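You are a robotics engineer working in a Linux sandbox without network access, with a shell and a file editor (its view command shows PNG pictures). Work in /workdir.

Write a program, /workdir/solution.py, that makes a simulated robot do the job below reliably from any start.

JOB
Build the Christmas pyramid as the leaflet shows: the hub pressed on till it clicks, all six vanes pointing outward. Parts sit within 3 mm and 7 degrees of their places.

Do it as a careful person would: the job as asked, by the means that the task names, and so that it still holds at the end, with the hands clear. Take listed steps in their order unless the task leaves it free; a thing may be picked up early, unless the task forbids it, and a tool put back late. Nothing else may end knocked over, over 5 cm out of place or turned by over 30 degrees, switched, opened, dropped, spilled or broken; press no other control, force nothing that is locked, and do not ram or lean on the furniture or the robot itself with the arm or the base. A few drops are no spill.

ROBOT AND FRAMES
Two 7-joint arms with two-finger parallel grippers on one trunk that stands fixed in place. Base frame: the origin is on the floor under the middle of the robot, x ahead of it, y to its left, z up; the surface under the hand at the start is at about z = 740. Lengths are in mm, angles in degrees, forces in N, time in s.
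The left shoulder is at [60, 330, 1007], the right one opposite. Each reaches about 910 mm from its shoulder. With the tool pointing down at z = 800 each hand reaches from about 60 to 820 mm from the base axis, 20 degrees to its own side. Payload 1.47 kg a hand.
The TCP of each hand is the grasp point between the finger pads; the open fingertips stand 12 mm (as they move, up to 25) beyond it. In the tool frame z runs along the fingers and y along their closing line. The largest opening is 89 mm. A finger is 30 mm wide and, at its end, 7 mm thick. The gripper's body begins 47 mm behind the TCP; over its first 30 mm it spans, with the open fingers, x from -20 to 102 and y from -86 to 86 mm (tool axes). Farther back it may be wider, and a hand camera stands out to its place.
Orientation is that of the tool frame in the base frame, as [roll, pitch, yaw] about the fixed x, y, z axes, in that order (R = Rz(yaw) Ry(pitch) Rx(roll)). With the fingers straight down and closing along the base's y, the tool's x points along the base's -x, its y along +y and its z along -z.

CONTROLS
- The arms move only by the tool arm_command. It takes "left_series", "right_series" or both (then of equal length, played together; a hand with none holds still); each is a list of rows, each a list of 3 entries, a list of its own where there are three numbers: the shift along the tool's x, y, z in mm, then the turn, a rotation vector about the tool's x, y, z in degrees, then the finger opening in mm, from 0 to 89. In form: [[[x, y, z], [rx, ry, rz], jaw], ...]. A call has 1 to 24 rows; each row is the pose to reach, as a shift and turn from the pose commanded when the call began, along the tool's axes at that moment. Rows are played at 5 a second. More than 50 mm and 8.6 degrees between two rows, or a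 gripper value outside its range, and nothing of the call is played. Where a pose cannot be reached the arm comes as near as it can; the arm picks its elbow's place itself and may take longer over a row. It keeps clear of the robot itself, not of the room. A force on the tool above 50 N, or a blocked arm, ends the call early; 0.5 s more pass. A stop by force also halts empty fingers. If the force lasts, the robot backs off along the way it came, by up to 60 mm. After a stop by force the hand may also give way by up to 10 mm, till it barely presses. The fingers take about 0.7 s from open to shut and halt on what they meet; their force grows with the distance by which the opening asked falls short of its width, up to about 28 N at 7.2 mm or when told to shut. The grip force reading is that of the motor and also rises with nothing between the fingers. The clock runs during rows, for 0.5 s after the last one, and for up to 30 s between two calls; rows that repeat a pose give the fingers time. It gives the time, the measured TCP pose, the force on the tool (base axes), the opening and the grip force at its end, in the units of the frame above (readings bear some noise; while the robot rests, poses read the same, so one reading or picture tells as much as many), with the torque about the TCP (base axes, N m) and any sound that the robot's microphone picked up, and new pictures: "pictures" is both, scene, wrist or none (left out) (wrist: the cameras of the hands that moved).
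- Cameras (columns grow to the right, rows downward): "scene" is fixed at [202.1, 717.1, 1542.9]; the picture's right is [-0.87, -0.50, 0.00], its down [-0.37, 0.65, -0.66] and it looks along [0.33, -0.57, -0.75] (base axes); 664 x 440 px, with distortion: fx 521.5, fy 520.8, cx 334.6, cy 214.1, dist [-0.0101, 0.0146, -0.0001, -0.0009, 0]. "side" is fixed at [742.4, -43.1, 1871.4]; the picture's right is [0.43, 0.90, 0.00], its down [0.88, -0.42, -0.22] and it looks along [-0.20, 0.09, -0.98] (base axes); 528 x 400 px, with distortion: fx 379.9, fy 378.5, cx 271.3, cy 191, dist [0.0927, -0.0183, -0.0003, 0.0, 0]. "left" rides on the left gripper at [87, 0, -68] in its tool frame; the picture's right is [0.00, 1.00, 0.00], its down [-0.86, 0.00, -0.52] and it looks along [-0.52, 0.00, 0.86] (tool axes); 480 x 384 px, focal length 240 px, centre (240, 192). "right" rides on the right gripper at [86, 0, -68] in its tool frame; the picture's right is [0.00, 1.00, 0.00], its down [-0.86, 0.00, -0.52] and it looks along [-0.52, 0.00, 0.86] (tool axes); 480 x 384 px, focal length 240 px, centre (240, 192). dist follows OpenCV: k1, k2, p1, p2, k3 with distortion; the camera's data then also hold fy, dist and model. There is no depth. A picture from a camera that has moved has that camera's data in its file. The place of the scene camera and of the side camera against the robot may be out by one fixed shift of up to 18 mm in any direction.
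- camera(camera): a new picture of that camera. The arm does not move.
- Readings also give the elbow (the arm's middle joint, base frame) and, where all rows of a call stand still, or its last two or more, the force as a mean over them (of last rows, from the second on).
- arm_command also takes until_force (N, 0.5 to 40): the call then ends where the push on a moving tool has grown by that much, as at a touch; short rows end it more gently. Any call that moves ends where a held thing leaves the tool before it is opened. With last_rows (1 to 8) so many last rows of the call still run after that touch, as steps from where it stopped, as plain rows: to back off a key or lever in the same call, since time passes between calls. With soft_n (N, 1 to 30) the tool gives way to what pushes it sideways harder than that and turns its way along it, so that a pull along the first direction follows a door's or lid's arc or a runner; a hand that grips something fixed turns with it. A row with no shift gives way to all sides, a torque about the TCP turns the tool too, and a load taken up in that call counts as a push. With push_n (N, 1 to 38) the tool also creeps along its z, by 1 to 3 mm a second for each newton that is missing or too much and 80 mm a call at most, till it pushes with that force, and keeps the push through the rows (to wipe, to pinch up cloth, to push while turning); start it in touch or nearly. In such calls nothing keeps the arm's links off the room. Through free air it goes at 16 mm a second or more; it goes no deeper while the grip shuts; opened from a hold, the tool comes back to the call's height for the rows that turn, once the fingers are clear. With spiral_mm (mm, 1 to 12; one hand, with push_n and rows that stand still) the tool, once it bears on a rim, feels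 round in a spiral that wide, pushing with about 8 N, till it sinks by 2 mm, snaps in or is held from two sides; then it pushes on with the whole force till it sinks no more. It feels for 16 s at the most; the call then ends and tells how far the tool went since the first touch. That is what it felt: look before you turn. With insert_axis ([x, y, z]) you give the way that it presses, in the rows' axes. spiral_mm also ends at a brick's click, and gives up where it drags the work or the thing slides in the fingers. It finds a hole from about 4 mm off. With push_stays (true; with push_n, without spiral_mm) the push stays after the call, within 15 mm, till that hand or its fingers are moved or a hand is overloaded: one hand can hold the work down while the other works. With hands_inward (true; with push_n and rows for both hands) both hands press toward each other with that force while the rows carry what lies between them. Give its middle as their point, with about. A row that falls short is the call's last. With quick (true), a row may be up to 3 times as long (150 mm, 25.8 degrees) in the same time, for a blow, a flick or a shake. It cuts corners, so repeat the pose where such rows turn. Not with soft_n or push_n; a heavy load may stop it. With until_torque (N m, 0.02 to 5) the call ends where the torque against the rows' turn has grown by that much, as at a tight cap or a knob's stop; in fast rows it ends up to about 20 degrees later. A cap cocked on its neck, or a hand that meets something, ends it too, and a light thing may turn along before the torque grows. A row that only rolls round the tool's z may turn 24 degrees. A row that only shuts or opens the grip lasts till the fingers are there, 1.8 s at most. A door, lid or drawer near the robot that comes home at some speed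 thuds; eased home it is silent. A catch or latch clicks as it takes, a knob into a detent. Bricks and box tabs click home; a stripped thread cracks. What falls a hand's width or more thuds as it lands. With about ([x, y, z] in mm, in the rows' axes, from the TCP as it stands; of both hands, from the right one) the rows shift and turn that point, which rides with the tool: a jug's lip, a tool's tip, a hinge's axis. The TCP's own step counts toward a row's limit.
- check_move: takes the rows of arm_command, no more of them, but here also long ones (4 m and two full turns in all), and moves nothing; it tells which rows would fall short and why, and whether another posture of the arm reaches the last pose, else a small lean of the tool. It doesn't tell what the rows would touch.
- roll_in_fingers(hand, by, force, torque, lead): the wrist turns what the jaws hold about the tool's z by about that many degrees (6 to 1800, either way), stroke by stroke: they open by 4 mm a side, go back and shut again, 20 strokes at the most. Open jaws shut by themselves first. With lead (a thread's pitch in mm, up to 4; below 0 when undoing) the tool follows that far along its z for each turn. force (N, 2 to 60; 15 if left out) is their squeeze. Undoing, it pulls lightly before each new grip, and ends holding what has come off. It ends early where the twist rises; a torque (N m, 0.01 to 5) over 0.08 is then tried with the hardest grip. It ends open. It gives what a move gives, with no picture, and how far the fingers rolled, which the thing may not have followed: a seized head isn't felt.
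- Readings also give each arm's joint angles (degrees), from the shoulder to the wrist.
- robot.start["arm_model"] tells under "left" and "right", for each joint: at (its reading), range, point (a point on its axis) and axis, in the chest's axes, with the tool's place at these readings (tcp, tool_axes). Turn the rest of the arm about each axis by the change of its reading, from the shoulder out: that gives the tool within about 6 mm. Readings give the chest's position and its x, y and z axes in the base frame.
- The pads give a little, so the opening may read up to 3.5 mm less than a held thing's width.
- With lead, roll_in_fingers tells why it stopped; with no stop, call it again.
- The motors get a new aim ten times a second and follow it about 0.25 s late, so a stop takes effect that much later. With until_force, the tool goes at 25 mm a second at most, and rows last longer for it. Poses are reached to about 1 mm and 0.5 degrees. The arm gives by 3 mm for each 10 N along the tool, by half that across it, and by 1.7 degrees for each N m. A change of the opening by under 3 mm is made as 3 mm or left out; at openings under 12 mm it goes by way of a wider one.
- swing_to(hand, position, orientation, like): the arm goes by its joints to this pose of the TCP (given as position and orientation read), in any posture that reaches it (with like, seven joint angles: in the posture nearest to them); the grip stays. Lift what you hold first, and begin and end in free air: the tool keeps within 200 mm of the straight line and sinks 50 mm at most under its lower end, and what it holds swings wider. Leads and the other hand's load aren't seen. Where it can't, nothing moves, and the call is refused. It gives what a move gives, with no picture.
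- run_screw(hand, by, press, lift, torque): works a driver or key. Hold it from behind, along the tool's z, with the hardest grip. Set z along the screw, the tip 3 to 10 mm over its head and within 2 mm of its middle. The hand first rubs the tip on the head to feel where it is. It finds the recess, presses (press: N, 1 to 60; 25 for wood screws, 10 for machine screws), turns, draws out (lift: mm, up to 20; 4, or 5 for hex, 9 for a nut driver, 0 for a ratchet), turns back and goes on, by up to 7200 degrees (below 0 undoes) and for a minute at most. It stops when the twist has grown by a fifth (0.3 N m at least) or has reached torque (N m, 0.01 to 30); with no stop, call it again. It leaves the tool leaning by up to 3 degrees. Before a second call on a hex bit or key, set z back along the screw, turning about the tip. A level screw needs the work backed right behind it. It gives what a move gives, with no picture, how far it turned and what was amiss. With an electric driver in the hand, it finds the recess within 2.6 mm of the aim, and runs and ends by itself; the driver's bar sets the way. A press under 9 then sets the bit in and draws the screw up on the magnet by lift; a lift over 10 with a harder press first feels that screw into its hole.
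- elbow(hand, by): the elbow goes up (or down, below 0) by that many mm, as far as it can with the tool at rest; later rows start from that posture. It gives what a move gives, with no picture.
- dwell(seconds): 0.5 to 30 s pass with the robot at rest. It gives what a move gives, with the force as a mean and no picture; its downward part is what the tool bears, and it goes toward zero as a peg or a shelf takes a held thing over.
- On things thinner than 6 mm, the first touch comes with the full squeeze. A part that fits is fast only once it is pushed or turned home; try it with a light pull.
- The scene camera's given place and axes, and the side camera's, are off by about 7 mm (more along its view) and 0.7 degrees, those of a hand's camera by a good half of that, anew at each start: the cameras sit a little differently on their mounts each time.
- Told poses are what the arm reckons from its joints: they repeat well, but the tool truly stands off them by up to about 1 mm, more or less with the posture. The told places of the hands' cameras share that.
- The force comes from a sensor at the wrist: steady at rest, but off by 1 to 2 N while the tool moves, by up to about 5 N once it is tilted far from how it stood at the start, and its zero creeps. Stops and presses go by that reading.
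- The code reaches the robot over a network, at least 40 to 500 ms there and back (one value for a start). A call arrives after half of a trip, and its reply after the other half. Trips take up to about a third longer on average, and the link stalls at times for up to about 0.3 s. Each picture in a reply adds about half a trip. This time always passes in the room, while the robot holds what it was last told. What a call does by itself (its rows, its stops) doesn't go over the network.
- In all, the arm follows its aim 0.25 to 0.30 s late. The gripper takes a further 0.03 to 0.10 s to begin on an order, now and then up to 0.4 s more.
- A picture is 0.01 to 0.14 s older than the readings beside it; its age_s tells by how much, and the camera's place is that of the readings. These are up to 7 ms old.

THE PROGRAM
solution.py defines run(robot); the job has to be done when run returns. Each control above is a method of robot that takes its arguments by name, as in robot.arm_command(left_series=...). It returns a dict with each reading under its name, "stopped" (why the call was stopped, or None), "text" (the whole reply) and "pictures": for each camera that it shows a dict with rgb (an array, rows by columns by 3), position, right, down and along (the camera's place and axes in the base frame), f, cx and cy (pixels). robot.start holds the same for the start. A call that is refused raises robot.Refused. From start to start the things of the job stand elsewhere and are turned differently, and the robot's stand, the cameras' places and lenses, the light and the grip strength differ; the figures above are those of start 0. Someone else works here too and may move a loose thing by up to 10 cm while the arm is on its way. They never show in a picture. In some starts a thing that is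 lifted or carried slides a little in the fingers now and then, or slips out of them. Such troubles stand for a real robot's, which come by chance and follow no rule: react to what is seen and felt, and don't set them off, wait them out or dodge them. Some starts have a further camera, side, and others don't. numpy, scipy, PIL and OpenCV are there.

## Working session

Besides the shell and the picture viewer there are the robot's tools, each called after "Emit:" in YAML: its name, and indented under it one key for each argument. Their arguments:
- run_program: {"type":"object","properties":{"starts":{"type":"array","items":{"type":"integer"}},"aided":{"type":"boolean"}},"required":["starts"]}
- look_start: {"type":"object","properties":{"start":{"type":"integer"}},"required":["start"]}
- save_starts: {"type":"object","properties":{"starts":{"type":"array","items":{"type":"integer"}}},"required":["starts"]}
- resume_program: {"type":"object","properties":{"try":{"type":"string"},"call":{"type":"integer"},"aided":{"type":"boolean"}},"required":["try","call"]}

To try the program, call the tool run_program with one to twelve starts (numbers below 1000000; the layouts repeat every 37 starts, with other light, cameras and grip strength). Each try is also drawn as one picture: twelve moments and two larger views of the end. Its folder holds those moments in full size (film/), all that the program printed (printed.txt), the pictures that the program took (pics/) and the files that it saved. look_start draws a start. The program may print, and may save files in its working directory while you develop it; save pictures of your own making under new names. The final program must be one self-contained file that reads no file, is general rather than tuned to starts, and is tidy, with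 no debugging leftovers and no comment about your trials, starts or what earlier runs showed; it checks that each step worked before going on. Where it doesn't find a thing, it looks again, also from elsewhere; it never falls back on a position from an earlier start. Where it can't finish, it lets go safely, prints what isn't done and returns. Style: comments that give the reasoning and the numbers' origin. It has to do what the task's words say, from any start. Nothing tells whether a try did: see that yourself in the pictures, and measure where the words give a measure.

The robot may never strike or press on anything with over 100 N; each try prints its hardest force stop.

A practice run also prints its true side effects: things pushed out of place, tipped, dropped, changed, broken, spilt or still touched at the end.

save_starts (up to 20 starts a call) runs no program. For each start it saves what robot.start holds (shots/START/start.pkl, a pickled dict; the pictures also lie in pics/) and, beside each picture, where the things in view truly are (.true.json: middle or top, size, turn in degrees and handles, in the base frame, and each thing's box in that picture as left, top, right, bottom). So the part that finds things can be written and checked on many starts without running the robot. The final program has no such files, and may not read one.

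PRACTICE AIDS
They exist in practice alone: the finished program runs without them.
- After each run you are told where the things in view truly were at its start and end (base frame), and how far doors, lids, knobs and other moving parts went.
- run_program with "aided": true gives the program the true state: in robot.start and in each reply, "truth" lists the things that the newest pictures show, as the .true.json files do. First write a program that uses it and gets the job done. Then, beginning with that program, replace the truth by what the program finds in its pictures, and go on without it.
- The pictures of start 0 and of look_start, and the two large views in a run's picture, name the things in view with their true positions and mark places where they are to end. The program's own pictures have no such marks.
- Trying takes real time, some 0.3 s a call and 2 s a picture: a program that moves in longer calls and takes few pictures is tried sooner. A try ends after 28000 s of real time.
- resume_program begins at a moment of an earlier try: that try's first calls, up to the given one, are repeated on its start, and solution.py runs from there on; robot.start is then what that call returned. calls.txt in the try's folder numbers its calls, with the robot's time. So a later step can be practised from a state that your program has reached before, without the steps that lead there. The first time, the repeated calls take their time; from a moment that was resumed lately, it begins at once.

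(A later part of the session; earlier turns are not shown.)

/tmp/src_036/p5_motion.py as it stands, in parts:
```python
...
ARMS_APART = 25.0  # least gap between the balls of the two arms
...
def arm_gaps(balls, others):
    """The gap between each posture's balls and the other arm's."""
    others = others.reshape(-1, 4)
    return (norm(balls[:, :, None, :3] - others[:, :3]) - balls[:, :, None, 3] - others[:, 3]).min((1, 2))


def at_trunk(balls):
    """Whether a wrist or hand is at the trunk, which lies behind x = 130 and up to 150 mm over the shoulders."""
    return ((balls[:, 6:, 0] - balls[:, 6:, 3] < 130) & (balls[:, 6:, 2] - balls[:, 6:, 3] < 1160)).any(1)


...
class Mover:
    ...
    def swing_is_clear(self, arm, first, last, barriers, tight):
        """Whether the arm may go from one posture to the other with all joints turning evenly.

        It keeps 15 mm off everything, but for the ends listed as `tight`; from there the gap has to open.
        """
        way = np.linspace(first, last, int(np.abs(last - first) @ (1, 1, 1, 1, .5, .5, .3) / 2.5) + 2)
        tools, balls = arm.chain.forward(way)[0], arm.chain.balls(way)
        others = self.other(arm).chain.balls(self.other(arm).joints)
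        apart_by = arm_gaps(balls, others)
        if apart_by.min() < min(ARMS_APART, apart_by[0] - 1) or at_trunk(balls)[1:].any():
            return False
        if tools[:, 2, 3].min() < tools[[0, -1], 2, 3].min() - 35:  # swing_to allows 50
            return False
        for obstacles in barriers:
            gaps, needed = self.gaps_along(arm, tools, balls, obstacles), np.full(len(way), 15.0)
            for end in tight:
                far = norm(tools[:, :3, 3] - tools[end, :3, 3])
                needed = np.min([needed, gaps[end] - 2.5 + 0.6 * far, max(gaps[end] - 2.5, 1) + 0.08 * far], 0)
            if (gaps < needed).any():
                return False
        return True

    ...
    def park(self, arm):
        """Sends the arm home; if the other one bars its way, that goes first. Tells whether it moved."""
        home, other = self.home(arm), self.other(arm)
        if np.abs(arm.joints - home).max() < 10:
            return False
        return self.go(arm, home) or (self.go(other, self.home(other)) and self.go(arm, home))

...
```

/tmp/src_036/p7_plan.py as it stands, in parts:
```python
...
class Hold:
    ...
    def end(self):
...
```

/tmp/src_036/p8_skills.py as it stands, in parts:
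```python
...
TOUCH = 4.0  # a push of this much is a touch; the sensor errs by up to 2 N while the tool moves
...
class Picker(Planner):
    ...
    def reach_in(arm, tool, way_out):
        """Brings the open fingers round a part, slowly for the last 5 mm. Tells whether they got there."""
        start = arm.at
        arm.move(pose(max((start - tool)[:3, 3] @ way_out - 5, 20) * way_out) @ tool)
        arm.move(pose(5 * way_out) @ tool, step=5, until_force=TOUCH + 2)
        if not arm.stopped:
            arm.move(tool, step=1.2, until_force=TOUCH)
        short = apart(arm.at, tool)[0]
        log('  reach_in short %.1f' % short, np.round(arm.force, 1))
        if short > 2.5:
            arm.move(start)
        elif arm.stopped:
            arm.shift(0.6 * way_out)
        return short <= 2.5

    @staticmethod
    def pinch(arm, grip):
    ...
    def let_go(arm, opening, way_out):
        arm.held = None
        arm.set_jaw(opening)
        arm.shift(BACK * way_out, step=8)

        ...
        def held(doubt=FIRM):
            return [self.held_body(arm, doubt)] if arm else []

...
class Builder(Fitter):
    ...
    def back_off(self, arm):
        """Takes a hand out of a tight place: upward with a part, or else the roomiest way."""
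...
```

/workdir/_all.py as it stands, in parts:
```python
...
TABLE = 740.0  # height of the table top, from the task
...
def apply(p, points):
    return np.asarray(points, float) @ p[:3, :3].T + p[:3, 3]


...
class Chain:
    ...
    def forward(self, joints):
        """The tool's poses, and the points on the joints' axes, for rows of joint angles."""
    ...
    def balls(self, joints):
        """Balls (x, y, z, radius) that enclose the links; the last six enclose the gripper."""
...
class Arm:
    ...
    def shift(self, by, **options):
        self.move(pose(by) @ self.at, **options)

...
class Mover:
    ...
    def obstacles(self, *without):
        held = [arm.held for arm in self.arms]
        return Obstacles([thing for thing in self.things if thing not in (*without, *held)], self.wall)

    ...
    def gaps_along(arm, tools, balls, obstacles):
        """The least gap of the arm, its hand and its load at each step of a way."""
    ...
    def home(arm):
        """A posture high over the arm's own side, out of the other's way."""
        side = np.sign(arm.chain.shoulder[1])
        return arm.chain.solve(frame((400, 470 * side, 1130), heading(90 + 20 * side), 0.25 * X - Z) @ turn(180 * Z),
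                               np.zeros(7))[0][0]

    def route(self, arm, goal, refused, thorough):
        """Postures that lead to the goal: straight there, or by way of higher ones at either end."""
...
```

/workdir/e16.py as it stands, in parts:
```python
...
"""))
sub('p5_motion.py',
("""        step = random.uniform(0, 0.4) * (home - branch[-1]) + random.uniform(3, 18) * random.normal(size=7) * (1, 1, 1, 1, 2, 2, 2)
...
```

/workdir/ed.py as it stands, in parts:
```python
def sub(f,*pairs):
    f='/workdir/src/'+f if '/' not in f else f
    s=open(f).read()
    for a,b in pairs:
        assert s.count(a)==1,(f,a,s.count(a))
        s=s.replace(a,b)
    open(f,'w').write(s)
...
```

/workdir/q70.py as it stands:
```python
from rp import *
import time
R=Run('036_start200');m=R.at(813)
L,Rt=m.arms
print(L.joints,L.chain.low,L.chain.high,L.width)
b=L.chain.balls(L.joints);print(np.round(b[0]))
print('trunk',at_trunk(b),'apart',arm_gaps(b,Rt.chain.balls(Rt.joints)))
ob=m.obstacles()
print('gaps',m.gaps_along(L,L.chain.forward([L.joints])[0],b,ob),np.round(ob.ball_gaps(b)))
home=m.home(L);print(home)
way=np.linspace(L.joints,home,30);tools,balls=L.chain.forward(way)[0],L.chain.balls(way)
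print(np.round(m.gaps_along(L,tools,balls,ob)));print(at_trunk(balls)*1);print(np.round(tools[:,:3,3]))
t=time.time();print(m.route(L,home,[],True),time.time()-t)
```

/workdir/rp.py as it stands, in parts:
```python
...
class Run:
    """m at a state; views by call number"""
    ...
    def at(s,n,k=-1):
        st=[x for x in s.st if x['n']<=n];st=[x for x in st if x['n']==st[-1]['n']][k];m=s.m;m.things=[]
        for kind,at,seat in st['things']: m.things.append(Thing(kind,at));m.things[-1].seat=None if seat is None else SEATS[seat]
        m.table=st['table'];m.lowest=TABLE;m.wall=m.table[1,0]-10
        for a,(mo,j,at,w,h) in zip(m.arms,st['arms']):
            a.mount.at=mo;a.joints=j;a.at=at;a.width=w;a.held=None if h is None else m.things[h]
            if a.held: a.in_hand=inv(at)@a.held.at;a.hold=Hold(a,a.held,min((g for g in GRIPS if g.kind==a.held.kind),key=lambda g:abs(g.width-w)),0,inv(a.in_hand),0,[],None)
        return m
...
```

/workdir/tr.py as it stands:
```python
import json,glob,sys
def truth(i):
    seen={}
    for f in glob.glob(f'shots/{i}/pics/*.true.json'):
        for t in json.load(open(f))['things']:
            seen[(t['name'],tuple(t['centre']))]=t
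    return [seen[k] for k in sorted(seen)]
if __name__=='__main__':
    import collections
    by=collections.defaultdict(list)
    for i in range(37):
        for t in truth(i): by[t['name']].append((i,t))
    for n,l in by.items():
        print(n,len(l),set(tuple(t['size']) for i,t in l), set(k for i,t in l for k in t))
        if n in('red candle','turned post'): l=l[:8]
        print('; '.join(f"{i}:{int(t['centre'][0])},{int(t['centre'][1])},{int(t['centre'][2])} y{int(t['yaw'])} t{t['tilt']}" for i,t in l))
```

```bash
cd /workdir; sed -n 354,790p src/p8_skills.py
```

```text
class Work:
    """One try at putting a held part into its seat."""

    def __init__(self, hold, supports):
        self.arm, self.part, self.grasp, self.end, self.seat = hold.arm, hold.part, hold.grasp, hold.end, hold.end.seat
        self.supports = supports  # what the part meets on its way into the seat
        self.watched = False  # whether the free hand looks on
        self.earlier = []  # views of the supports that still hold, as nothing has been touched since
        self.entered = False  # whether the part is so far in that it is not to be drawn out again
        self.rest_force = np.zeros(3)

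    def keep(self, view):
        """Keeps a view of the supports for later; of the part it tells nothing once that has moved on."""
        view.earlier, view.screens = True, [*view.screens, (self.part.shape, self.part.at)]
        self.earlier.append(view)


class Fitter(Picker):
    """The moves that put a held part into its seat, while the free hand watches from the side."""

    def supports(self, seat):
        kinds = {'bar': ('base', 'post', 'spindle'), 'hub': ('bar', 'spindle')}.get(seat.kind, (seat.host,))
        return [thing for kind in kinds for thing in self.built(kind)]

    def mouths(self, seat):
        """Points round the places where a part first meets its supports."""
        places = [(0, 0, seat.depth)] + [(x, 0, PEG_HEIGHT) for x in (POST_X, -POST_X) if seat.kind == 'bar']
        return apply(self.seat_pose(seat), np.vstack([ring(4, 1, sides=4) + place for place in places]))

    def post_watch(self, work):
        """Sends the free hand to where it sees the hole from the side, and returns its picture."""
        arm, helper, seat = work.arm, self.other(work.arm), work.seat
        mouth = self.seat_pose(seat)[:3, 3] + seat.depth * Z
        hover = pose((seat.depth + HOVER) * Z) @ work.end.tool
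        eyes = eyes_round(mouth, (125, 170, 230, 310), (12, 24, 37, 50))
        costs = (off_square(eyes, mouth, (hover @ arm.mount.at)[:3, 3])
                 + norm(eyes - mouth) / 70 + 1.2 * np.abs(unit(eyes - mouth)[:, 2] - 0.5))
        sights = np.vstack([self.mouths(seat), mouth + np.outer((HOVER + 3, HOVER + 12), Z)])
        self.preset(helper, OPEN)
        view = self.look_from(helper, eyes, mouth + 10 * Z, costs, sights=sights, keep_off=work.end.postures,
                              screens=[*arm.screens(hover), (HOUSING, hover)])
        work.watched = view is not None
        return view

    def peek(self, work):
        """Where the part will hide its hole from the hand's own camera, the hand first looks past it on both sides."""
        def hides(tool):
            eye = (tool @ arm.mount.at)[:3, 3]
            return hidden(eye, self.mouths(work.seat), [(work.part.shape, tool @ arm.in_hand), *arm.screens(tool)]).mean() > 0.2

        arm, helper, top = work.arm, self.other(work.arm), work.arm.at
        if not hides(pose((work.seat.depth + HOVER) * Z) @ work.end.tool):
            return
        obstacles, across = self.obstacles(), np.cross(Z, heading(azimuth((top @ arm.mount.at)[:3, 3] - work.end.at[:3, 3])))
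        for side in (across, -across):
            far = next((far for far in range(15, 70, 5) if not hides(pose(far * side) @ top)), None)
            tools = [pose(share * (far + 5) * side) @ top for share in (0, 0.33, 0.67, 1)] if far else [top]
            postures = straight_postures(arm.chain, tools, arm.joints)
            if far and postures is not None:
                balls = arm.chain.balls(postures)
                if (self.gaps_along(arm, tools, balls, obstacles).min() > 3
                        and arm_gaps(balls, helper.chain.balls(helper.joints)).min() > 8):
                    arm.move(tools[-1], step=15)
                    work.keep(self.snap(arm))
        if apart(arm.at, top)[0] > 1:
            arm.move(top, step=15)
        log('  peeks', len(work.earlier))

    def both_views(self, work):
        return [self.snap(work.arm)] + ([self.snap(self.other(work.arm))] if work.watched else [])

    def check_work(self, work, reaches=FINE, doubt=0.3):
        """Measures the held part together with what it goes into."""
        arm = work.arm
        self.check_fingers(arm)
        views = self.both_views(work) + work.earlier
        bodies = self.measure(views, work.supports, reaches, arm, doubt)
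        if work.seat.host != 'base' and merit(bodies[0]) < 0.65:
            # A touch on the rim of a hole tips or turns the rotor, and the hole goes with it.
            self.refind_rotor(views)
            bodies = self.measure(views, work.supports, FINE, arm, doubt)
        log('  work', np.round([merit(b) for b in bodies], 2),
            'slip', np.round(bodies[-1].strayed(), 1), 'h %.1f' % self.height(work))
        if not work.entered:
            self.check_supports(work.supports, bodies)
        # A part that is in its hole may slide as the hole guides it, but one that swings far has missed it.
        distance, degrees = apart(inv(arm.in_hand), work.grasp)
        if degrees > 15 or (not work.entered and (distance > 6 or degrees > 7)):
            raise Mishap(f'the {work.part.kind} has slid in the fingers')

    def target(self, work, height):
        """The part's pose at a height over its seat. The bar goes by the rod first, and then by the pegs."""
        goal = turned_like(work.part.kind, self.seat_pose(work.seat), work.part.at)
        if work.part.kind == 'bar':
            pegs = np.array([apply(post.at, 150 * Z) for post in self.built('post')])
            middle = apply(self.built('spindle')[0].at, 186 * Z) if height > 30 else pegs.mean(0)
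            goal = turned_like('bar', pose((*middle[:2], goal[2, 3])) @ turn(azimuth(pegs[0] - pegs[1]) * Z), work.part.at)
        return goal @ pose(height * Z)

    def height(self, work):
        return apply(inv(self.seat_pose(work.seat)), work.part.at[:3, 3])[2]

    def line_up(self, work, height, hop=0 * Z):
        """Brings the part, as it was last measured in the fingers, square over its seat."""
        goal = self.target(work, height)
        log('  line_up off', np.round(apply(inv(goal), work.part.at[:3, 3]), 1), np.round(rotvec(inv(goal) @ work.part.at), 1))
        work.arm.come_down(pose(hop) @ goal @ inv(work.arm.in_hand))

    def lower(self, work, height, force):
        """Lowers the part by feel, at 5 mm a second, to a height over its seat, and measures it there."""
        work.arm.shift((height - self.height(work)) * self.seat_pose(work.seat)[:3, 2], step=1.0, until_force=force)
        log('  lower to %.1f got %.1f' % (height, self.height(work)), np.round(work.arm.force, 1))
        if work.part.kind != 'bar':
            work.earlier = []  # the posts stand firm, but the rotor tips and turns at a touch
        self.check_work(work)

    def thread(self, work, mouth, floor):
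        """Gets the part into the mouth of its hole and on toward the floor, both given as heights over the seat."""
        arm, foot = work.arm, work.part.at[:3, 3]
        # The pads bear a twist of about 0.2 N m; the bar meets its pegs 74 mm from them.
        lever = POST_X if work.part.kind == 'bar' else norm((apply(arm.at, (fingertip(arm.width) - 10) * Z) - foot)[:2])
        force = float(np.clip(200 / max(lever, 1), TOUCH, 7))
        # One camera tells least about places along its own line of sight, so the first hops go that way.
        sight = turn(azimuth(foot - (arm.at @ arm.mount.at)[:3, 3]) * Z)
        self.line_up(work, mouth + 8)
        self.check_work(work)
        for hop in HOPS:
            self.line_up(work, mouth + 2.5, apply(sight, hop))
            work.rest_force = arm.force
            self.lower(work, floor, force)
            if self.height(work) < mouth - 3.5:
                return
            arm.shift(4 * Z, step=2)
        raise Mishap(f'the {work.part.kind} does not find its hole')

    def press(self, work, floor, force):
        """Gives way sideways, by the arm's 0.15 mm for each N, and then pushes on."""
        work.arm.shift(0.15 * (work.arm.force - work.rest_force) * (1, 1, 0))
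        self.lower(work, floor, force)

    @staticmethod
    def press_home(arm, most):
        """Pushes down by a few newtons at a time until a click is heard, and then takes the push off.

        It gives up after `most` mm. Tells whether it clicked, or has borne more than any click takes.
        """
        start, rest, push = arm.at, arm.force, 0.0
        for _ in range(30):
            log('   push %.1f' % (start - arm.at)[2, 3], np.round(arm.force - rest, 1))
            if arm.clicked or (start - arm.at)[2, 3] > most or push > 33:
                break
            arm.shift(-1.5 * Z, step=0.5)
            push = (arm.force - rest)[2]
        arm.shift(0.3 * max(push, 0) * Z, step=2)  # the arm gives 0.3 mm for each N
        return arm.clicked or push > 33

    def tamp(self, hub):
        """Where the hub has slid in the fingers rather than clicked, the fingertips press on its top."""
        hold = first_possible(self.picks(hub, grips=[KNOB]))
        if hold is None:
            raise Mishap('the top of the hub is out of reach')
        log('tamp', _sh(hold))
        self.close_in(hold, hub)
        hold.arm.clicked = False
        hub.fast = self.press_home(hold.arm, 20)
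        hold.arm.shift(BACK * hold.end.way_out, step=8)
        self.check_seated(hub, [self.snap(hold.arm)])

    def insert(self, work):
        """Brings the held part from over its hole into its seat."""
        kind, mouth = work.part.kind, work.seat.depth
        work.arm.clicked = False
        if kind == 'bar':
            self.thread(work, mouth, 29)
            if self.height(work) > 32:
                self.press(work, 29, 12)
            # The rod now goes where the bar takes it.
            mouth, work.supports = PEG_HEIGHT, [thing for thing in work.supports if thing.kind != 'spindle']
        self.thread(work, mouth, -2)
        work.entered = True
        if kind == 'hub':
            work.part.fast = self.press_home(work.arm, self.height(work) + 2.5)
            return
        for force in (12, 18):  # the other parts are loose fits, which only have to be helped past a rub
            if self.height(work) > 1.5:
                self.press(work, -4, force)
        if self.height(work) > mouth - 3.5:
            raise Mishap(f'the {kind} is not in its hole, and would fall if it were let go')

    def put_in(self, hold):
        """Measures the seat, carries the part there, inserts it, lets go, and checks that it sits."""
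        work = Work(hold, self.supports(hold.end.seat))
        arm, part, end, seat = work.arm, work.part, work.end, work.seat
        helper, planned = self.other(arm), self.seat_pose(seat)
        if seat.kind == 'bar' or self.failed:
            # The bar will hide the rod from its hand, and one view from the side leaves the rod's lean open.
            for view in self.look_round(planned[:3, 3] + seat.depth / 2 * Z, 2, (170, 230), (20, 35, 50), self.mouths(seat)):
                work.keep(view)
        view = self.post_watch(work)
        if view:
            if seat.host != 'base':
                self.refind_rotor([view, *work.earlier])
            bodies = self.measure([view, *work.earlier], work.supports, COARSE, doubt=0.6)
            log('  host', np.round([merit(b) for b in bodies], 2), np.round(bodies[0].strayed(), 1), 'eye', np.round(view.eye - end.at[:3, 3]))
            self.check_supports(work.supports, bodies)
            self.check_neighbours([view], planned[:3, 3])
            if apart(planned, self.seat_pose(seat))[0] > 8:
                return
        stood = helper.at
        self.travel(arm, end.postures[2], end.top)
        if apart(helper.at, stood)[0] > 5 or not view:
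            self.post_watch(work)
        self.peek(work)
        arm.move(self.target(work, seat.depth + HOVER + 12) @ inv(arm.in_hand), step=10)
        self.check_work(work, COARSE, 1.0)
        self.insert(work)
        part.seat = seat
        self.let_go(arm, hold.grip.release, end.way_out)
        self.check_seated(part, self.both_views(work))

    def check_seated(self, part, views):
        """Measures a part in its seat; where that leaves a doubt, the hands look from other sides too."""
        seat = part.seat
        for again in (False, True):
            if again:
                views = views + self.look_round(part.middle, 2, (150, 220), (25, 45, 65), apply(part.at, part.shape.centres))
                if seat.host != 'base':
                    # The rotor may have turned as the fingers let go, and the part with it.
                    part.seat = None
                    self.refind_rotor(views)
                    part.seat = seat
            body = self.measure(views, [*self.supports(seat), part], FINE)[-1]
            log('  seated merit %.2f' % merit(body), *_off(self, part))
            if merit(body) > 0.45 - 0.1 * again and self.sits(part.kind, part.at, seat):
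                self.install(part, seat)
                return
        self.lose(part, 'is not in its seat')


# ---------------------------------------------------------------------------------------------
# The job
# ---------------------------------------------------------------------------------------------

PATIENCE = 45  # steps; a part takes two or three of them, and a mishap a few more
EARLY_PUSHES = 6  # so that pushing parts that are not due yet cannot use up that patience


class Builder(Fitter):
    """Takes one step at a time, each chosen from how things then stand, so a mishap just leads to other steps."""

    def grasp(self, hold):
        """Picks a part up, unless a close look shows that it needs a new plan."""
        self.trying = hold
        if self.get_ready(hold):
            self.pick_up(hold)

    def rescue(self):
        """Takes or pushes away a part that the pyramid would hem in. Tells whether there was one."""
        for part in self.endangered():
            hold = self.any_pick([part])
            push = not hold and self.early_pushes < EARLY_PUSHES and self.push_plan(part)
            log('rescue', part.kind, hold and _sh(hold), bool(push), np.round(part.middle))
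            if hold:
                self.grasp(hold)
            elif push:
                self.early_pushes += 1
                self.nudge(part, *push)
            if hold or push:
                return True
        return False

    def fetch(self, kind):
        """Picks up a part. Where none can go straight to a seat, one is fetched to be put down elsewhere."""
        parts = self.loose(kind)
        if not parts[0].creeps and self.rescue():
            return
        picks = [hold for part in parts for hold in self.picks(part)]
        plan = self.plan(picks, kind)
        # No pose suits a part better than standing upright, so if that gives no plan, the seat is to blame.
        stuck = [] if plan else [hold for hold in picks if hold.part.tilt < 5 and hold.end]
        stand = (stuck or self.out_of_reach(parts[0])) and self.better_stand(parts[0], stuck)
        if stand:
            self.drag_base(*stand)
            return
        log(kind, 't=%.0f cpu %.0f' % (self.robot.t, _time.process_time()), *([show(plan), np.round(plan.pick.part.middle), 'tilt %.0f' % plan.pick.part.tilt] if plan else ['no plan']))
        hold = plan.pick if plan else self.any_pick(parts)
        if hold:
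            self.grasp(hold)
            return
        part = parts[self.searches % len(parts)]
        # A part that is wedged in may shove the parts that lie beside it; failing that, they are taken away.
        beside = self.lying_beside(part)
        push = self.push_plan(part) or (beside and self.push_plan(part, beside))
        hold = not push and self.any_pick(beside)
        if push:
            self.nudge(part, *push)
        elif hold:
            self.grasp(hold)
        else:
            self.lose(part, 'cannot be gripped where it seems to lie')

    def deliver(self, arm):
        """Takes the held part one step on: into its seat, to the other hand, or back to the table."""
        self.check_fingers(arm)
        kind, plan = arm.held.kind, self.plan_from_hand(arm)
        log(' deliver', plan and show(plan))
        if plan is None:
            self.lay_down(arm)
            raise Mishap(f'the {kind} could not be brought to a seat as it was held')
        elif plan.meeting:
            self.trying = plan.place
            self.hand_over(arm, plan.place, plan.meeting)
        else:
            self.trying = plan.place
            self.put_in(plan.place)

    def back_off(self, arm):
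        """Takes a hand out of a tight place: upward with a part, or else the roomiest way."""
        obstacles = self.obstacles()

        def gap(shift):
            tool = pose(shift) @ arm.at
            load = obstacles.load_gap(arm.held, tool @ arm.in_hand) if arm.held else ROOMY
            return min(obstacles.hand_gap(tool, arm.width), load)

        if gap(0 * Z) < 12:
            ways = [Z] if arm.held else [-arm.at[:3, 2], unit(Z - arm.at[:3, 2]), Z]
            arm.shift(BACK * max(ways, key=lambda way: sum(gap(way * far) for far in (5, 12, 25, BACK))), step=2, until_force=6)
            if arm.stopped and arm.held:
                # The part is caught, and pulling on would drag the work along.
                self.forget(arm.held)
                self.let_go(arm, arm.hold.grip.release, arm.hold.end.way_out)

    def recover(self):
        """After a mishap: notes the hold that failed, frees the hands, and finds out what they still hold."""
        self.failed += filter(None, [self.trying])
        self.trying = None
        for arm in self.arms:
            arm.mishaps += 1
            if arm.held and arm.emptied:
                self.forget(arm.held)
                arm.held = None
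            self.back_off(arm)
            if arm.held and not arm.emptied:
                self.check_held(arm)

    def inspect(self):
        """Looks at the finished pyramid from all round, since a later step may have undone an earlier one."""
        base = self.built('base')[0]
        views = self.look_round(base.middle + 110 * Z, 4, (270, 340), (15, 30, 45))
        self.refind_base(views)
        self.refind_rotor(views)
        self.review(views, square_round(base.middle, 150), sure=False)
        parts = self.built('candle') + self.built('vane')
        for part, body in zip(parts, self.measure(views, parts, FINE) if views else ()):
            log('  final', part.kind, '%.2f' % merit(body), *_off(self, part))
            if merit(body) > 0.6 and not self.sits(part.kind, part.at, part.seat):
                self.check_seated(part, views)
        if self.last_seen is not None:
            raise Mishap('something is amiss with the pyramid')
        # The hub pins the bar, and that the posts, so one that a knock has unseated can only be reported.
        for part in self.built('post') + self.built('bar') if views else ():
            body = self.measure(views, [part], FINE)[0]
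            log('  final', part.kind, '%.2f' % merit(body), *_off(self, part))
            part.fast = merit(body) < 0.6 or self.sits(part.kind, body.at, part.seat)

    def step(self):
        """Does the next thing that is due. Tells whether the job is done."""
        holder, kind = next((arm for arm in self.arms if arm.held), None), self.due()
        self.keep_over, self.trying = None, None
        if self.table is None:
            self.first_look()
        elif self.last_seen is not None or self.missing('base') or (kind and not self.loose(kind) and self.missing(kind)):
            self.search()
            for wanted in filter(None, ('base', self.due())):
                if self.missing(wanted) and not self.loose(wanted):
                    raise Mishap(f'the {wanted} is not to be found')
        elif holder and holder.held.kind == kind and holder.mishaps % 10 < 5:
            self.deliver(holder)
        elif holder:
            # The part is not due yet, or has failed five times in this grasp. Putting it down gets five tries too.
            self.lay_down(holder)
        elif kind is None:
            self.inspect()
            return True
        elif self.loose(kind):
            self.fetch(kind)
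        else:
            self.tamp(self.built('hub')[0])
        return False

    def build(self):
        """Goes on until the job is done, or until many steps in a row have built nothing new."""
        most, idle, trouble = 0, 0, None
        while idle < PATIENCE:
            try:
                if trouble:
                    trouble = None
                    self.recover()
                if self.step():
                    return True
            except Exception as mishap:  # A refused call or a fit that breaks down is met like any other mishap.
                log('MISHAP', mishap, '' if isinstance(mishap, (Mishap, self.robot.Refused)) else 'CRASH ' + __import__('traceback').format_exc())
                trouble = mishap
                print(f'Trying again: {mishap}.')
            count = sum(thing.fast for thing in self.things if thing.seat)
            if count > most:
                most, idle, self.failed, self.doubted = count, 0, [], []
            idle += 1
        return False

    def finish(self):
        """Puts down what is still held, and takes the hands away."""
        self.keep_over = None
        for _, arm in itertools.product(range(3), self.arms):  # putting down may fail, like any other step
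            if arm.held:
                with suppress(Exception):
                    self.recover()
                    if arm.held:
                        self.lay_down(arm)
        for arm in self.arms:
            with suppress(Exception):
                self.back_off(arm)
                self.park(arm)


def run(robot):
    builder = Builder(robot)
    done = builder.build()
    builder.finish()
    log('END', done)
    if done and not builder.undone():
        print('The pyramid is built.')
    else:
        print('Not done:', ', '.join(builder.undone()) or 'the last check of the pyramid')
```

```bash
cd /workdir; sed -n 215,250p src/p7_plan.py; echo ...; sed -n 375,450p src/p7_plan.py; cat ed.py; cat mk.sh
```

```text
        obstacles, grip, chain = self.obstacles, self.grip, self.arm.chain
        opening = grip.release if end.seat else grip.opening
        spare = self.spare if end.seat else min(self.spare, 0)
        least = gap(obstacles, Z, (0,), opening) - spare
        end.hopeless = least < -9 or obstacles.ball_gaps(chain.balls(end.joints)[:, :-6]).min() < -12
        if least < LEAST_GAP or end.hopeless:
            return np.inf
        least = min(least if end.seat else ROOMY, gap(obstacles, Z, (4, 14, 28, end.rise), grip.width) - spare)
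        if least < LEAST_GAP:
            return np.inf
        own = Obstacles([Thing(self.part.kind, end.at @ inv(self.roll))], np.inf, -np.inf)
        room = -np.inf
        for way in (end.way_out, unit(end.way_out + Z), Z):
            if room < min(least, 4):
                more = min(gap(obstacles, way, (4, 12, 25, BACK), opening), 3 * gap(own, way, (0, 10, 25), opening) - 2)
                if more > room + 0.5:
                    room, end.way_out = more, way
        least = min(least, room - min(spare, 0))
        if least > LEAST_GAP:
            end.postures = straight_postures(chain, [end.tool, end.ready, end.top], end.joints)
        if end.postures is None:
            return np.inf
        balls = chain.balls(end.postures)
        if obstacles.ball_gaps(balls[:, :-6]).min() < 0 or at_trunk(balls).any():
            return np.inf
        buried = not end.seat and obstacles.load_gap(self.part, pose(18 * Z) @ end.at) < 1.5
        return 1.5 * ramp(least, 7, LEAST_GAP) + 2 * buried


class Taken(Hold):
    """The grasp that an arm has of its part, with the ends at (pose, seat) spots in mind."""

    spare = -0.7

    def __init__(self, arm, spots=(), obstacles=None):
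        rough = list(filter(None, reach(arm, spots, inv(arm.in_hand)))) if spots else []
...
        lefts = [np.array([hold.arm.side == 'left' for hold in holds], bool) for holds in (picks, places)]
        costs = np.where(np.equal.outer(*lefts), np.inf, np.add.outer(*bounds) + HANDOVER_COST)
        checked, tries = set(), 0
        while costs.size and costs.min() < most and tries < 4000:
            i, j = np.unravel_index(costs.argmin(), costs.shape)
            pick, place = picks[i], places[j]
            if pick not in checked:
                checked.add(pick)
                costs[i] += pick.cost - pick.least
            elif place not in checked:
                checked.add(place)
                costs[:, j] += place.cost - place.least
            else:
                meeting = self.meeting(pick, place)
                if meeting:
                    return Plan(costs[i, j], pick, place, meeting)
                costs[i, j], tries = np.inf, tries + 1
        return None

    def meeting(self, giver, taker):
        """Finds how the two hands fit on the part together, and where both arms can then be."""
        grasps = spins(giver.part.kind)[::1 if PERIOD[giver.part.kind] else 2] @ taker.grasp
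        # Hands that point at each other are farthest apart.
        for grasp in sorted(grasps, key=lambda grasp: grasp[:3, 2] @ giver.grasp[:3, 2])[:7]:
            meeting = (self.hands_fit(giver.grasp, giver.grip, grasp, taker.grip, 3.2 + giver.spare)
                       and self.meeting_place(giver, taker, grasp))
            if meeting:
                return meeting
        return None

    @staticmethod
    def hands_fit(giver, givers_grip, taker, takers_grip, least):
        """Whether the taker's open fingers can come in, and the giver's then go out, with a gap to spare."""
        for detail, back in ((pads, 0), (half_hand, 0), (half_hand, 15), (half_hand, 40)):
            away, needed = pose(-back * Z), least + 0.1 * back
            if (hands_gap(giver, givers_grip.width, taker @ away, takers_grip.opening, detail) <= needed
                    or hands_gap(giver @ away, givers_grip.release, taker, takers_grip.width, detail) <= needed):
                return False
        return True

    def meeting_place(self, giver, taker, grasp):
        """Over the table, and low, so that a part that is lost does not fall far."""
        axes = Rotation.random(600, random_state=0).as_matrix()
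        axes = axes[((axes @ giver.grasp[:3, 2]) @ (0, np.sign(giver.arm.chain.shoulder[1]), 0) < 0.2)
                    & ((axes @ giver.grasp[:3, 2])[:, 2] < 0.1) & ((axes @ grasp[:3, 2])[:, 2] < 0.1)][:80]
        x = max(self.table[1, 0] - 580, 450)  # the table is 690 mm deep, so this is 110 mm in from its edge
        poses = np.reshape([pose((x, y, TABLE + up), a) for a in axes for y in (-130, 130) for up in (200, 320)], (-1, 4, 4))
        arms, grasps, obstacles = (giver.arm, taker.arm), (giver.grasp, grasp), self.obstacles(giver.part)
        solved = [arm.chain.solve(poses @ own, arm.joints, 0.3) for arm, own in zip(arms, grasps)]
        costs = solved[0][1] + solved[1][1] + (poses[:, 2, 3] - TABLE) / 300
        for k in np.argsort(costs)[:min(np.isfinite(costs).sum(), 40)]:
            tools = [poses[k] @ own @ np.array([np.eye(4), pose(-STAND_OFF * Z)]) for own in grasps]
            postures = [straight_postures(arm.chain, own, joints[k]) for arm, own, (joints, _) in zip(arms, tools, solved)]
            if any(own is None for own in postures):
                continue
            one, two = balls = [arm.chain.balls(own) for arm, own in zip(arms, postures)]
            apart_by = min(arm_gaps(one[:, :-6], two).min(), arm_gaps(two[:, :-6], one).min(),
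                           arm_gaps(one[1:], two[:1])[0] - 5, arm_gaps(two[1:], one[:1])[0] - 5)
            if apart_by > ARMS_APART and all(obstacles.ball_gaps(own).min() > 15 and not at_trunk(own).any() for own in balls):
                return Meeting(grasp, tools, postures)
        return None

    def open_seats(self, kind):
        """The far seats come first, so that the hands need not reach over what they have built."""
        return sorted(self.free_seats(kind), key=lambda seat: -self.seat_pose(seat)[0, 3])

    def plan(self, picks, kind):
        """The best plan for the first seat that one of the picks can fill, or None."""
        for seat in self.open_seats(kind) if picks else ():
            places = self.places(picks[0].part, seat, self.arms)
            direct = self.direct_plan(picks, places)
            plan = self.handover_plan(picks, places, direct.cost if direct else np.inf) or direct
            if plan:
                return plan
        return None

def sub(f,*pairs):
    f='/workdir/src/'+f if '/' not in f else f
    s=open(f).read()
    for a,b in pairs:
        assert s.count(a)==1,(f,a,s.count(a))
        s=s.replace(a,b)
    open(f,'w').write(s)
def span(f,a,b,new):
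    """replaces from the start of a to the start of b (or the end)"""
    f='/workdir/src/'+f;s=open(f).read();assert s.count(a)==1,(a,s.count(a));i=s.index(a);j=s.index(b,i+1) if b else len(s)
    open(f,'w').write(s[:i]+new+s[j:])
#!/bin/bash
# usage: mk.sh [extra.py ...]  -> solution.py with the recorder
cd /workdir; cat src/p*.py "$@" rec.py > solution.py; python -m py_compile solution.py
```

```bash
cd /workdir; export OMP_NUM_THREADS=1 OPENBLAS_NUM_THREADS=1; cat > e26.py <<'E'
from ed import *
sub('p5_motion.py',('''def at_trunk(balls):
    """Whether a wrist or hand is at the trunk, which lies behind x = 130 and up to 150 mm over the shoulders."""
    return ((balls[:, 6:, 0] - balls[:, 6:, 3] < 130) & (balls[:, 6:, 2] - balls[:, 6:, 3] < 1160)).any(1)
''','''def trunk_gaps(balls):
    """Each posture's gap from wrist and hand to the trunk, which lies behind x = 130 and up to 150 mm over the shoulders."""
    return (np.maximum(balls[:, 6:, 0] - 130, balls[:, 6:, 2] - 1160) - balls[:, 6:, 3]).min(1)
'''),
('''        apart_by = arm_gaps(balls, others)
        if apart_by.min() < min(ARMS_APART, apart_by[0] - 1) or at_trunk(balls)[1:].any():
            return False
''','''        # In rows the robot picks the elbow's place, so an arm may start nearer than it would be sent.
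        for gaps, needed in ((arm_gaps(balls, others), ARMS_APART), (trunk_gaps(balls), 0)):
            if gaps.min() < min(needed, gaps[0] - 1):
                return False
'''))
sub('p7_plan.py',('or at_trunk(balls).any():','or trunk_gaps(balls).min() < 0:'),
('and not at_trunk(own).any() for own','and trunk_gaps(own).min() > 0 for own'))
sub('p8_skills.py',('''        if not arm.stopped:
            arm.shift((TABLE - 3 - apply(part.at, part.shape.points)[:, 2].min()) * Z, step=0.8, until_force=TOUCH - 1)
        self.let_go(arm, hold.grip.opening, hold.end.way_out)
        part.stays_free = True
''','''        if not arm.stopped:
            self.touch_down(arm, step=0.8)
        self.let_go(arm, hold.grip.opening, hold.end.way_out)
        part.stays_free = True

    @staticmethod
    def touch_down(arm, step):
        """Lowers the held part by feel, at most to 3 mm under where the table is reckoned to be."""
        lowest = apply(arm.held.at, arm.held.shape.points)[:, 2].min()
        arm.shift((TABLE - 3 - lowest) * Z, step=step, until_force=TOUCH - 1)
'''),
('''        for arm in self.arms:
            with suppress(Exception):
                self.back_off(arm)
                self.park(arm)
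''','''        for arm in self.arms:
            with suppress(Exception):
                if arm.held:
                    # It could not be carried anywhere, so it is set down right below, once something bears it.
                    self.touch_down(arm, step=3)
                    if arm.stopped:
                        self.let_go(arm, arm.hold.grip.opening, Z)
                self.back_off(arm)
                self.park(arm)
'''))
E
python e26.py; ./mk.sh; sed -i 's/at_trunk(b)/trunk_gaps(b)/; s/print(at_trunk(balls)\*1)/print(np.round(trunk_gaps(balls)))/' q70.py; python q70.py | tail -38 | grep -v "^ *\[\[\? *[0-9]\{3\}\. .* [0-9]\{3,4\}\.\]\]\?$"
```

```text
 [ 401.  -81. 1043.   50.]
 [ 419.   30. 1086.   30.]]
trunk [-36.3] apart [267.7]
gaps [28.] [[20. 20. 20. 20. 20. 20. 20. 20. 20. 20. 20. 20. 20. 20. 20. 20.]]
[-19.9  -31.06  -4.44 122.62   3.47  75.52  -5.  ]
[28. 28. 28. 28. 28. 28. 28. 28. 28. 28. 28. 28. 28. 28. 28. 28. 28. 28. 28. 28. 28. 28. 28. 28. 28. 28. 28. 28. 28. 28.]
[-36. -16.   3.  22.  40.  58.  74.  89. 103. 115. 127. 136. 144. 150. 154. 156. 156. 153. 149. 143. 134. 124. 112.  99.  85.  72.  83.  94. 104. 113.]
[array([ 168.1,    4.8, -113.7,  135.9,   70.8,    9.9,   47. ]), array([-19.9 , -31.06,  -4.44, 122.62,   3.47,  75.52,  -5.  ])] 0.1024622917175293
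```

```bash
cd /workdir; export OMP_NUM_THREADS=1 OPENBLAS_NUM_THREADS=1; cat > q71.py <<'E'
from rp import *
import time
R=Run('036_start200');m=R.at(813)
L,Rt=m.arms
rng=np.random.default_rng(1);ob=m.obstacles();home=m.home(L)
J=rng.uniform([-175,-60,-175,0,-175,-80,-175],[175,110,175,165,175,150,175],(400000,7))
tools,pts=L.chain.forward(J);p=tools[:,:3,3]
ok=(p[:,0]>330)&(p[:,0]<750)&(np.abs(p[:,1])<400)&(p[:,2]>760)&(p[:,2]<1150)&(tools[:,2,2]<0.1)&(pts[:,3,2]>1000)
J=J[ok];print(len(J));n=bad=0
for j in J:
    b=L.chain.balls(j);g=m.gaps_along(L,L.chain.forward([j])[0],b,ob)[0]
    if g<2 or trunk_gaps(b)[0]<-60 or arm_gaps(b,Rt.chain.balls(Rt.joints))[0]<0: continue
    L.joints=j;t=time.time();w=m.route(L,home,[],True);n+=1
    if w is None: bad+=1;print('none',np.round(j),round(g),np.round(trunk_gaps(b)),np.round(L.chain.forward([j])[0][0,:3,3]),round(time.time()-t,1))
    if n>=400: break
print(n,bad)
E
timeout 500 python q71.py
```

```text
12382
none [ 162.  -22.  167.  163.  107.   84. -151.] 7 [35.] [403. 287. 792.] 2.1
none [-155.   44. -156.  157.  -93.   43.  -53.] 28 [-34.] [ 409.  117. 1119.] 2.1
none [173. -19. 139. 149.  64.  86. 109.] 7 [48.] [344. 370. 812.] 2.0
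none [-127.  -51. -165.   54.  137.  -42. -121.] 28 [134.] [ 500. -229.  931.] 2.1
none [-166.  -31. -170.  129.   66.  -69.  116.] 28 [182.] [599. 352. 934.] 2.0
400 5
```

```bash
cd /workdir; export OMP_NUM_THREADS=1 OPENBLAS_NUM_THREADS=1; (timeout 560 python smoke.py 4t > /tmp/sm4.txt 2>&1 &) ; timeout 560 python smoke.py 1 > /tmp/sm1.txt 2>&1; sleep 5; tail -4 /tmp/sm1.txt /tmp/sm4.txt | cut -c1-200; grep -c MISHAP /tmp/sm1.txt /tmp/sm4.txt
```

```text
/tmp/sm1.txt:0
/tmp/sm4.txt:0
tail: option used in invalid context -- 4
```

```bash
cd /workdir; for f in /tmp/sm1.txt /tmp/sm4.txt; do tail -n 3 $f | cut -c1-200; done; pgrep -fa smoke; cat final.py; cp -r src /tmp/src_037; python final.py /tmp/final_037.py; wc /tmp/final_037.py
```

```text
1 True [] t 1702 cpu 104 rescue vane rw9l-50t37(1.3,1.7) False [872. -44. 7|  lay_down at [ 570. -586.  745.]|drag [-90.   0.   0.] rw20l-15t15(0.3,0.9)|search [] [626.67 -42.08 760.9 ]
4t True [] t 1657 cpu 94 tamp rw15l-10t10(0.9,0.1)
"""src -> the final file: drops the log statements, and evens out blank lines"""
import ast,glob,re,sys
text='\n\n'.join(open(f).read().strip('\n')+'\n' for f in sorted(glob.glob('/workdir/src/p*.py')))
lines=text.split('\n');drop=set()
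def is_log(n): return isinstance(n,ast.Expr) and isinstance(n.value,ast.Call) and getattr(n.value.func,'id','')=='log'
for n in ast.walk(ast.parse(text)):
    if is_log(n) or (isinstance(n,ast.If) and not n.orelse and all(map(is_log,n.body))): drop|=set(range(n.lineno-1,n.end_lineno))
text='\n'.join(l for k,l in enumerate(lines) if k not in drop)
tree=ast.parse(text)
assert not re.search(r'\blog\(|TRACE|\b_time\b|\b_sh\(|\bshow\(',text.replace('np.log(',''))
open(sys.argv[1] if len(sys.argv)>1 else '/workdir/v/final.py','w').write(text)
# unused names
names={}
for n in ast.walk(tree):
    k=n.id if isinstance(n,ast.Name) and isinstance(n.ctx,ast.Load) else n.attr if isinstance(n,ast.Attribute) and isinstance(n.ctx,ast.Load) else None
    if k: names[k]=names.get(k,0)+1
for n in ast.walk(tree):
    k=n.name if isinstance(n,(ast.FunctionDef,ast.ClassDef)) else n.attr if isinstance(n,ast.Attribute) and isinstance(n.ctx,ast.Store) else n.id if isinstance(n,ast.Name) and isinstance(n.ctx,ast.Store) else (n.asname or n.name) if isinstance(n,ast.alias) else None
    if k and k not in names and k not in('_','__init__','run'): print('never used:',k,n.lineno)
    if isinstance(n,ast.FunctionDef):
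        used={m.id for m in ast.walk(n) if isinstance(m,ast.Name) and isinstance(m.ctx,ast.Load)}
        for k in {m.id for m in ast.walk(n) if isinstance(m,ast.Name) and isinstance(m.ctx,ast.Store)}|{a.arg for a in n.args.args}:
            if k not in used and k!='_': print('unused in',n.name,':',k)
L=text.split('\n');print(len(L),'lines;',{w:sum(len(l)>w for l in L) for w in (120,125,130,140)})
unused in shape_in : _view
3333 lines; {120: 50, 125: 19, 130: 0, 140: 0}
  3332  21717 174001 /tmp/final_037.py
```

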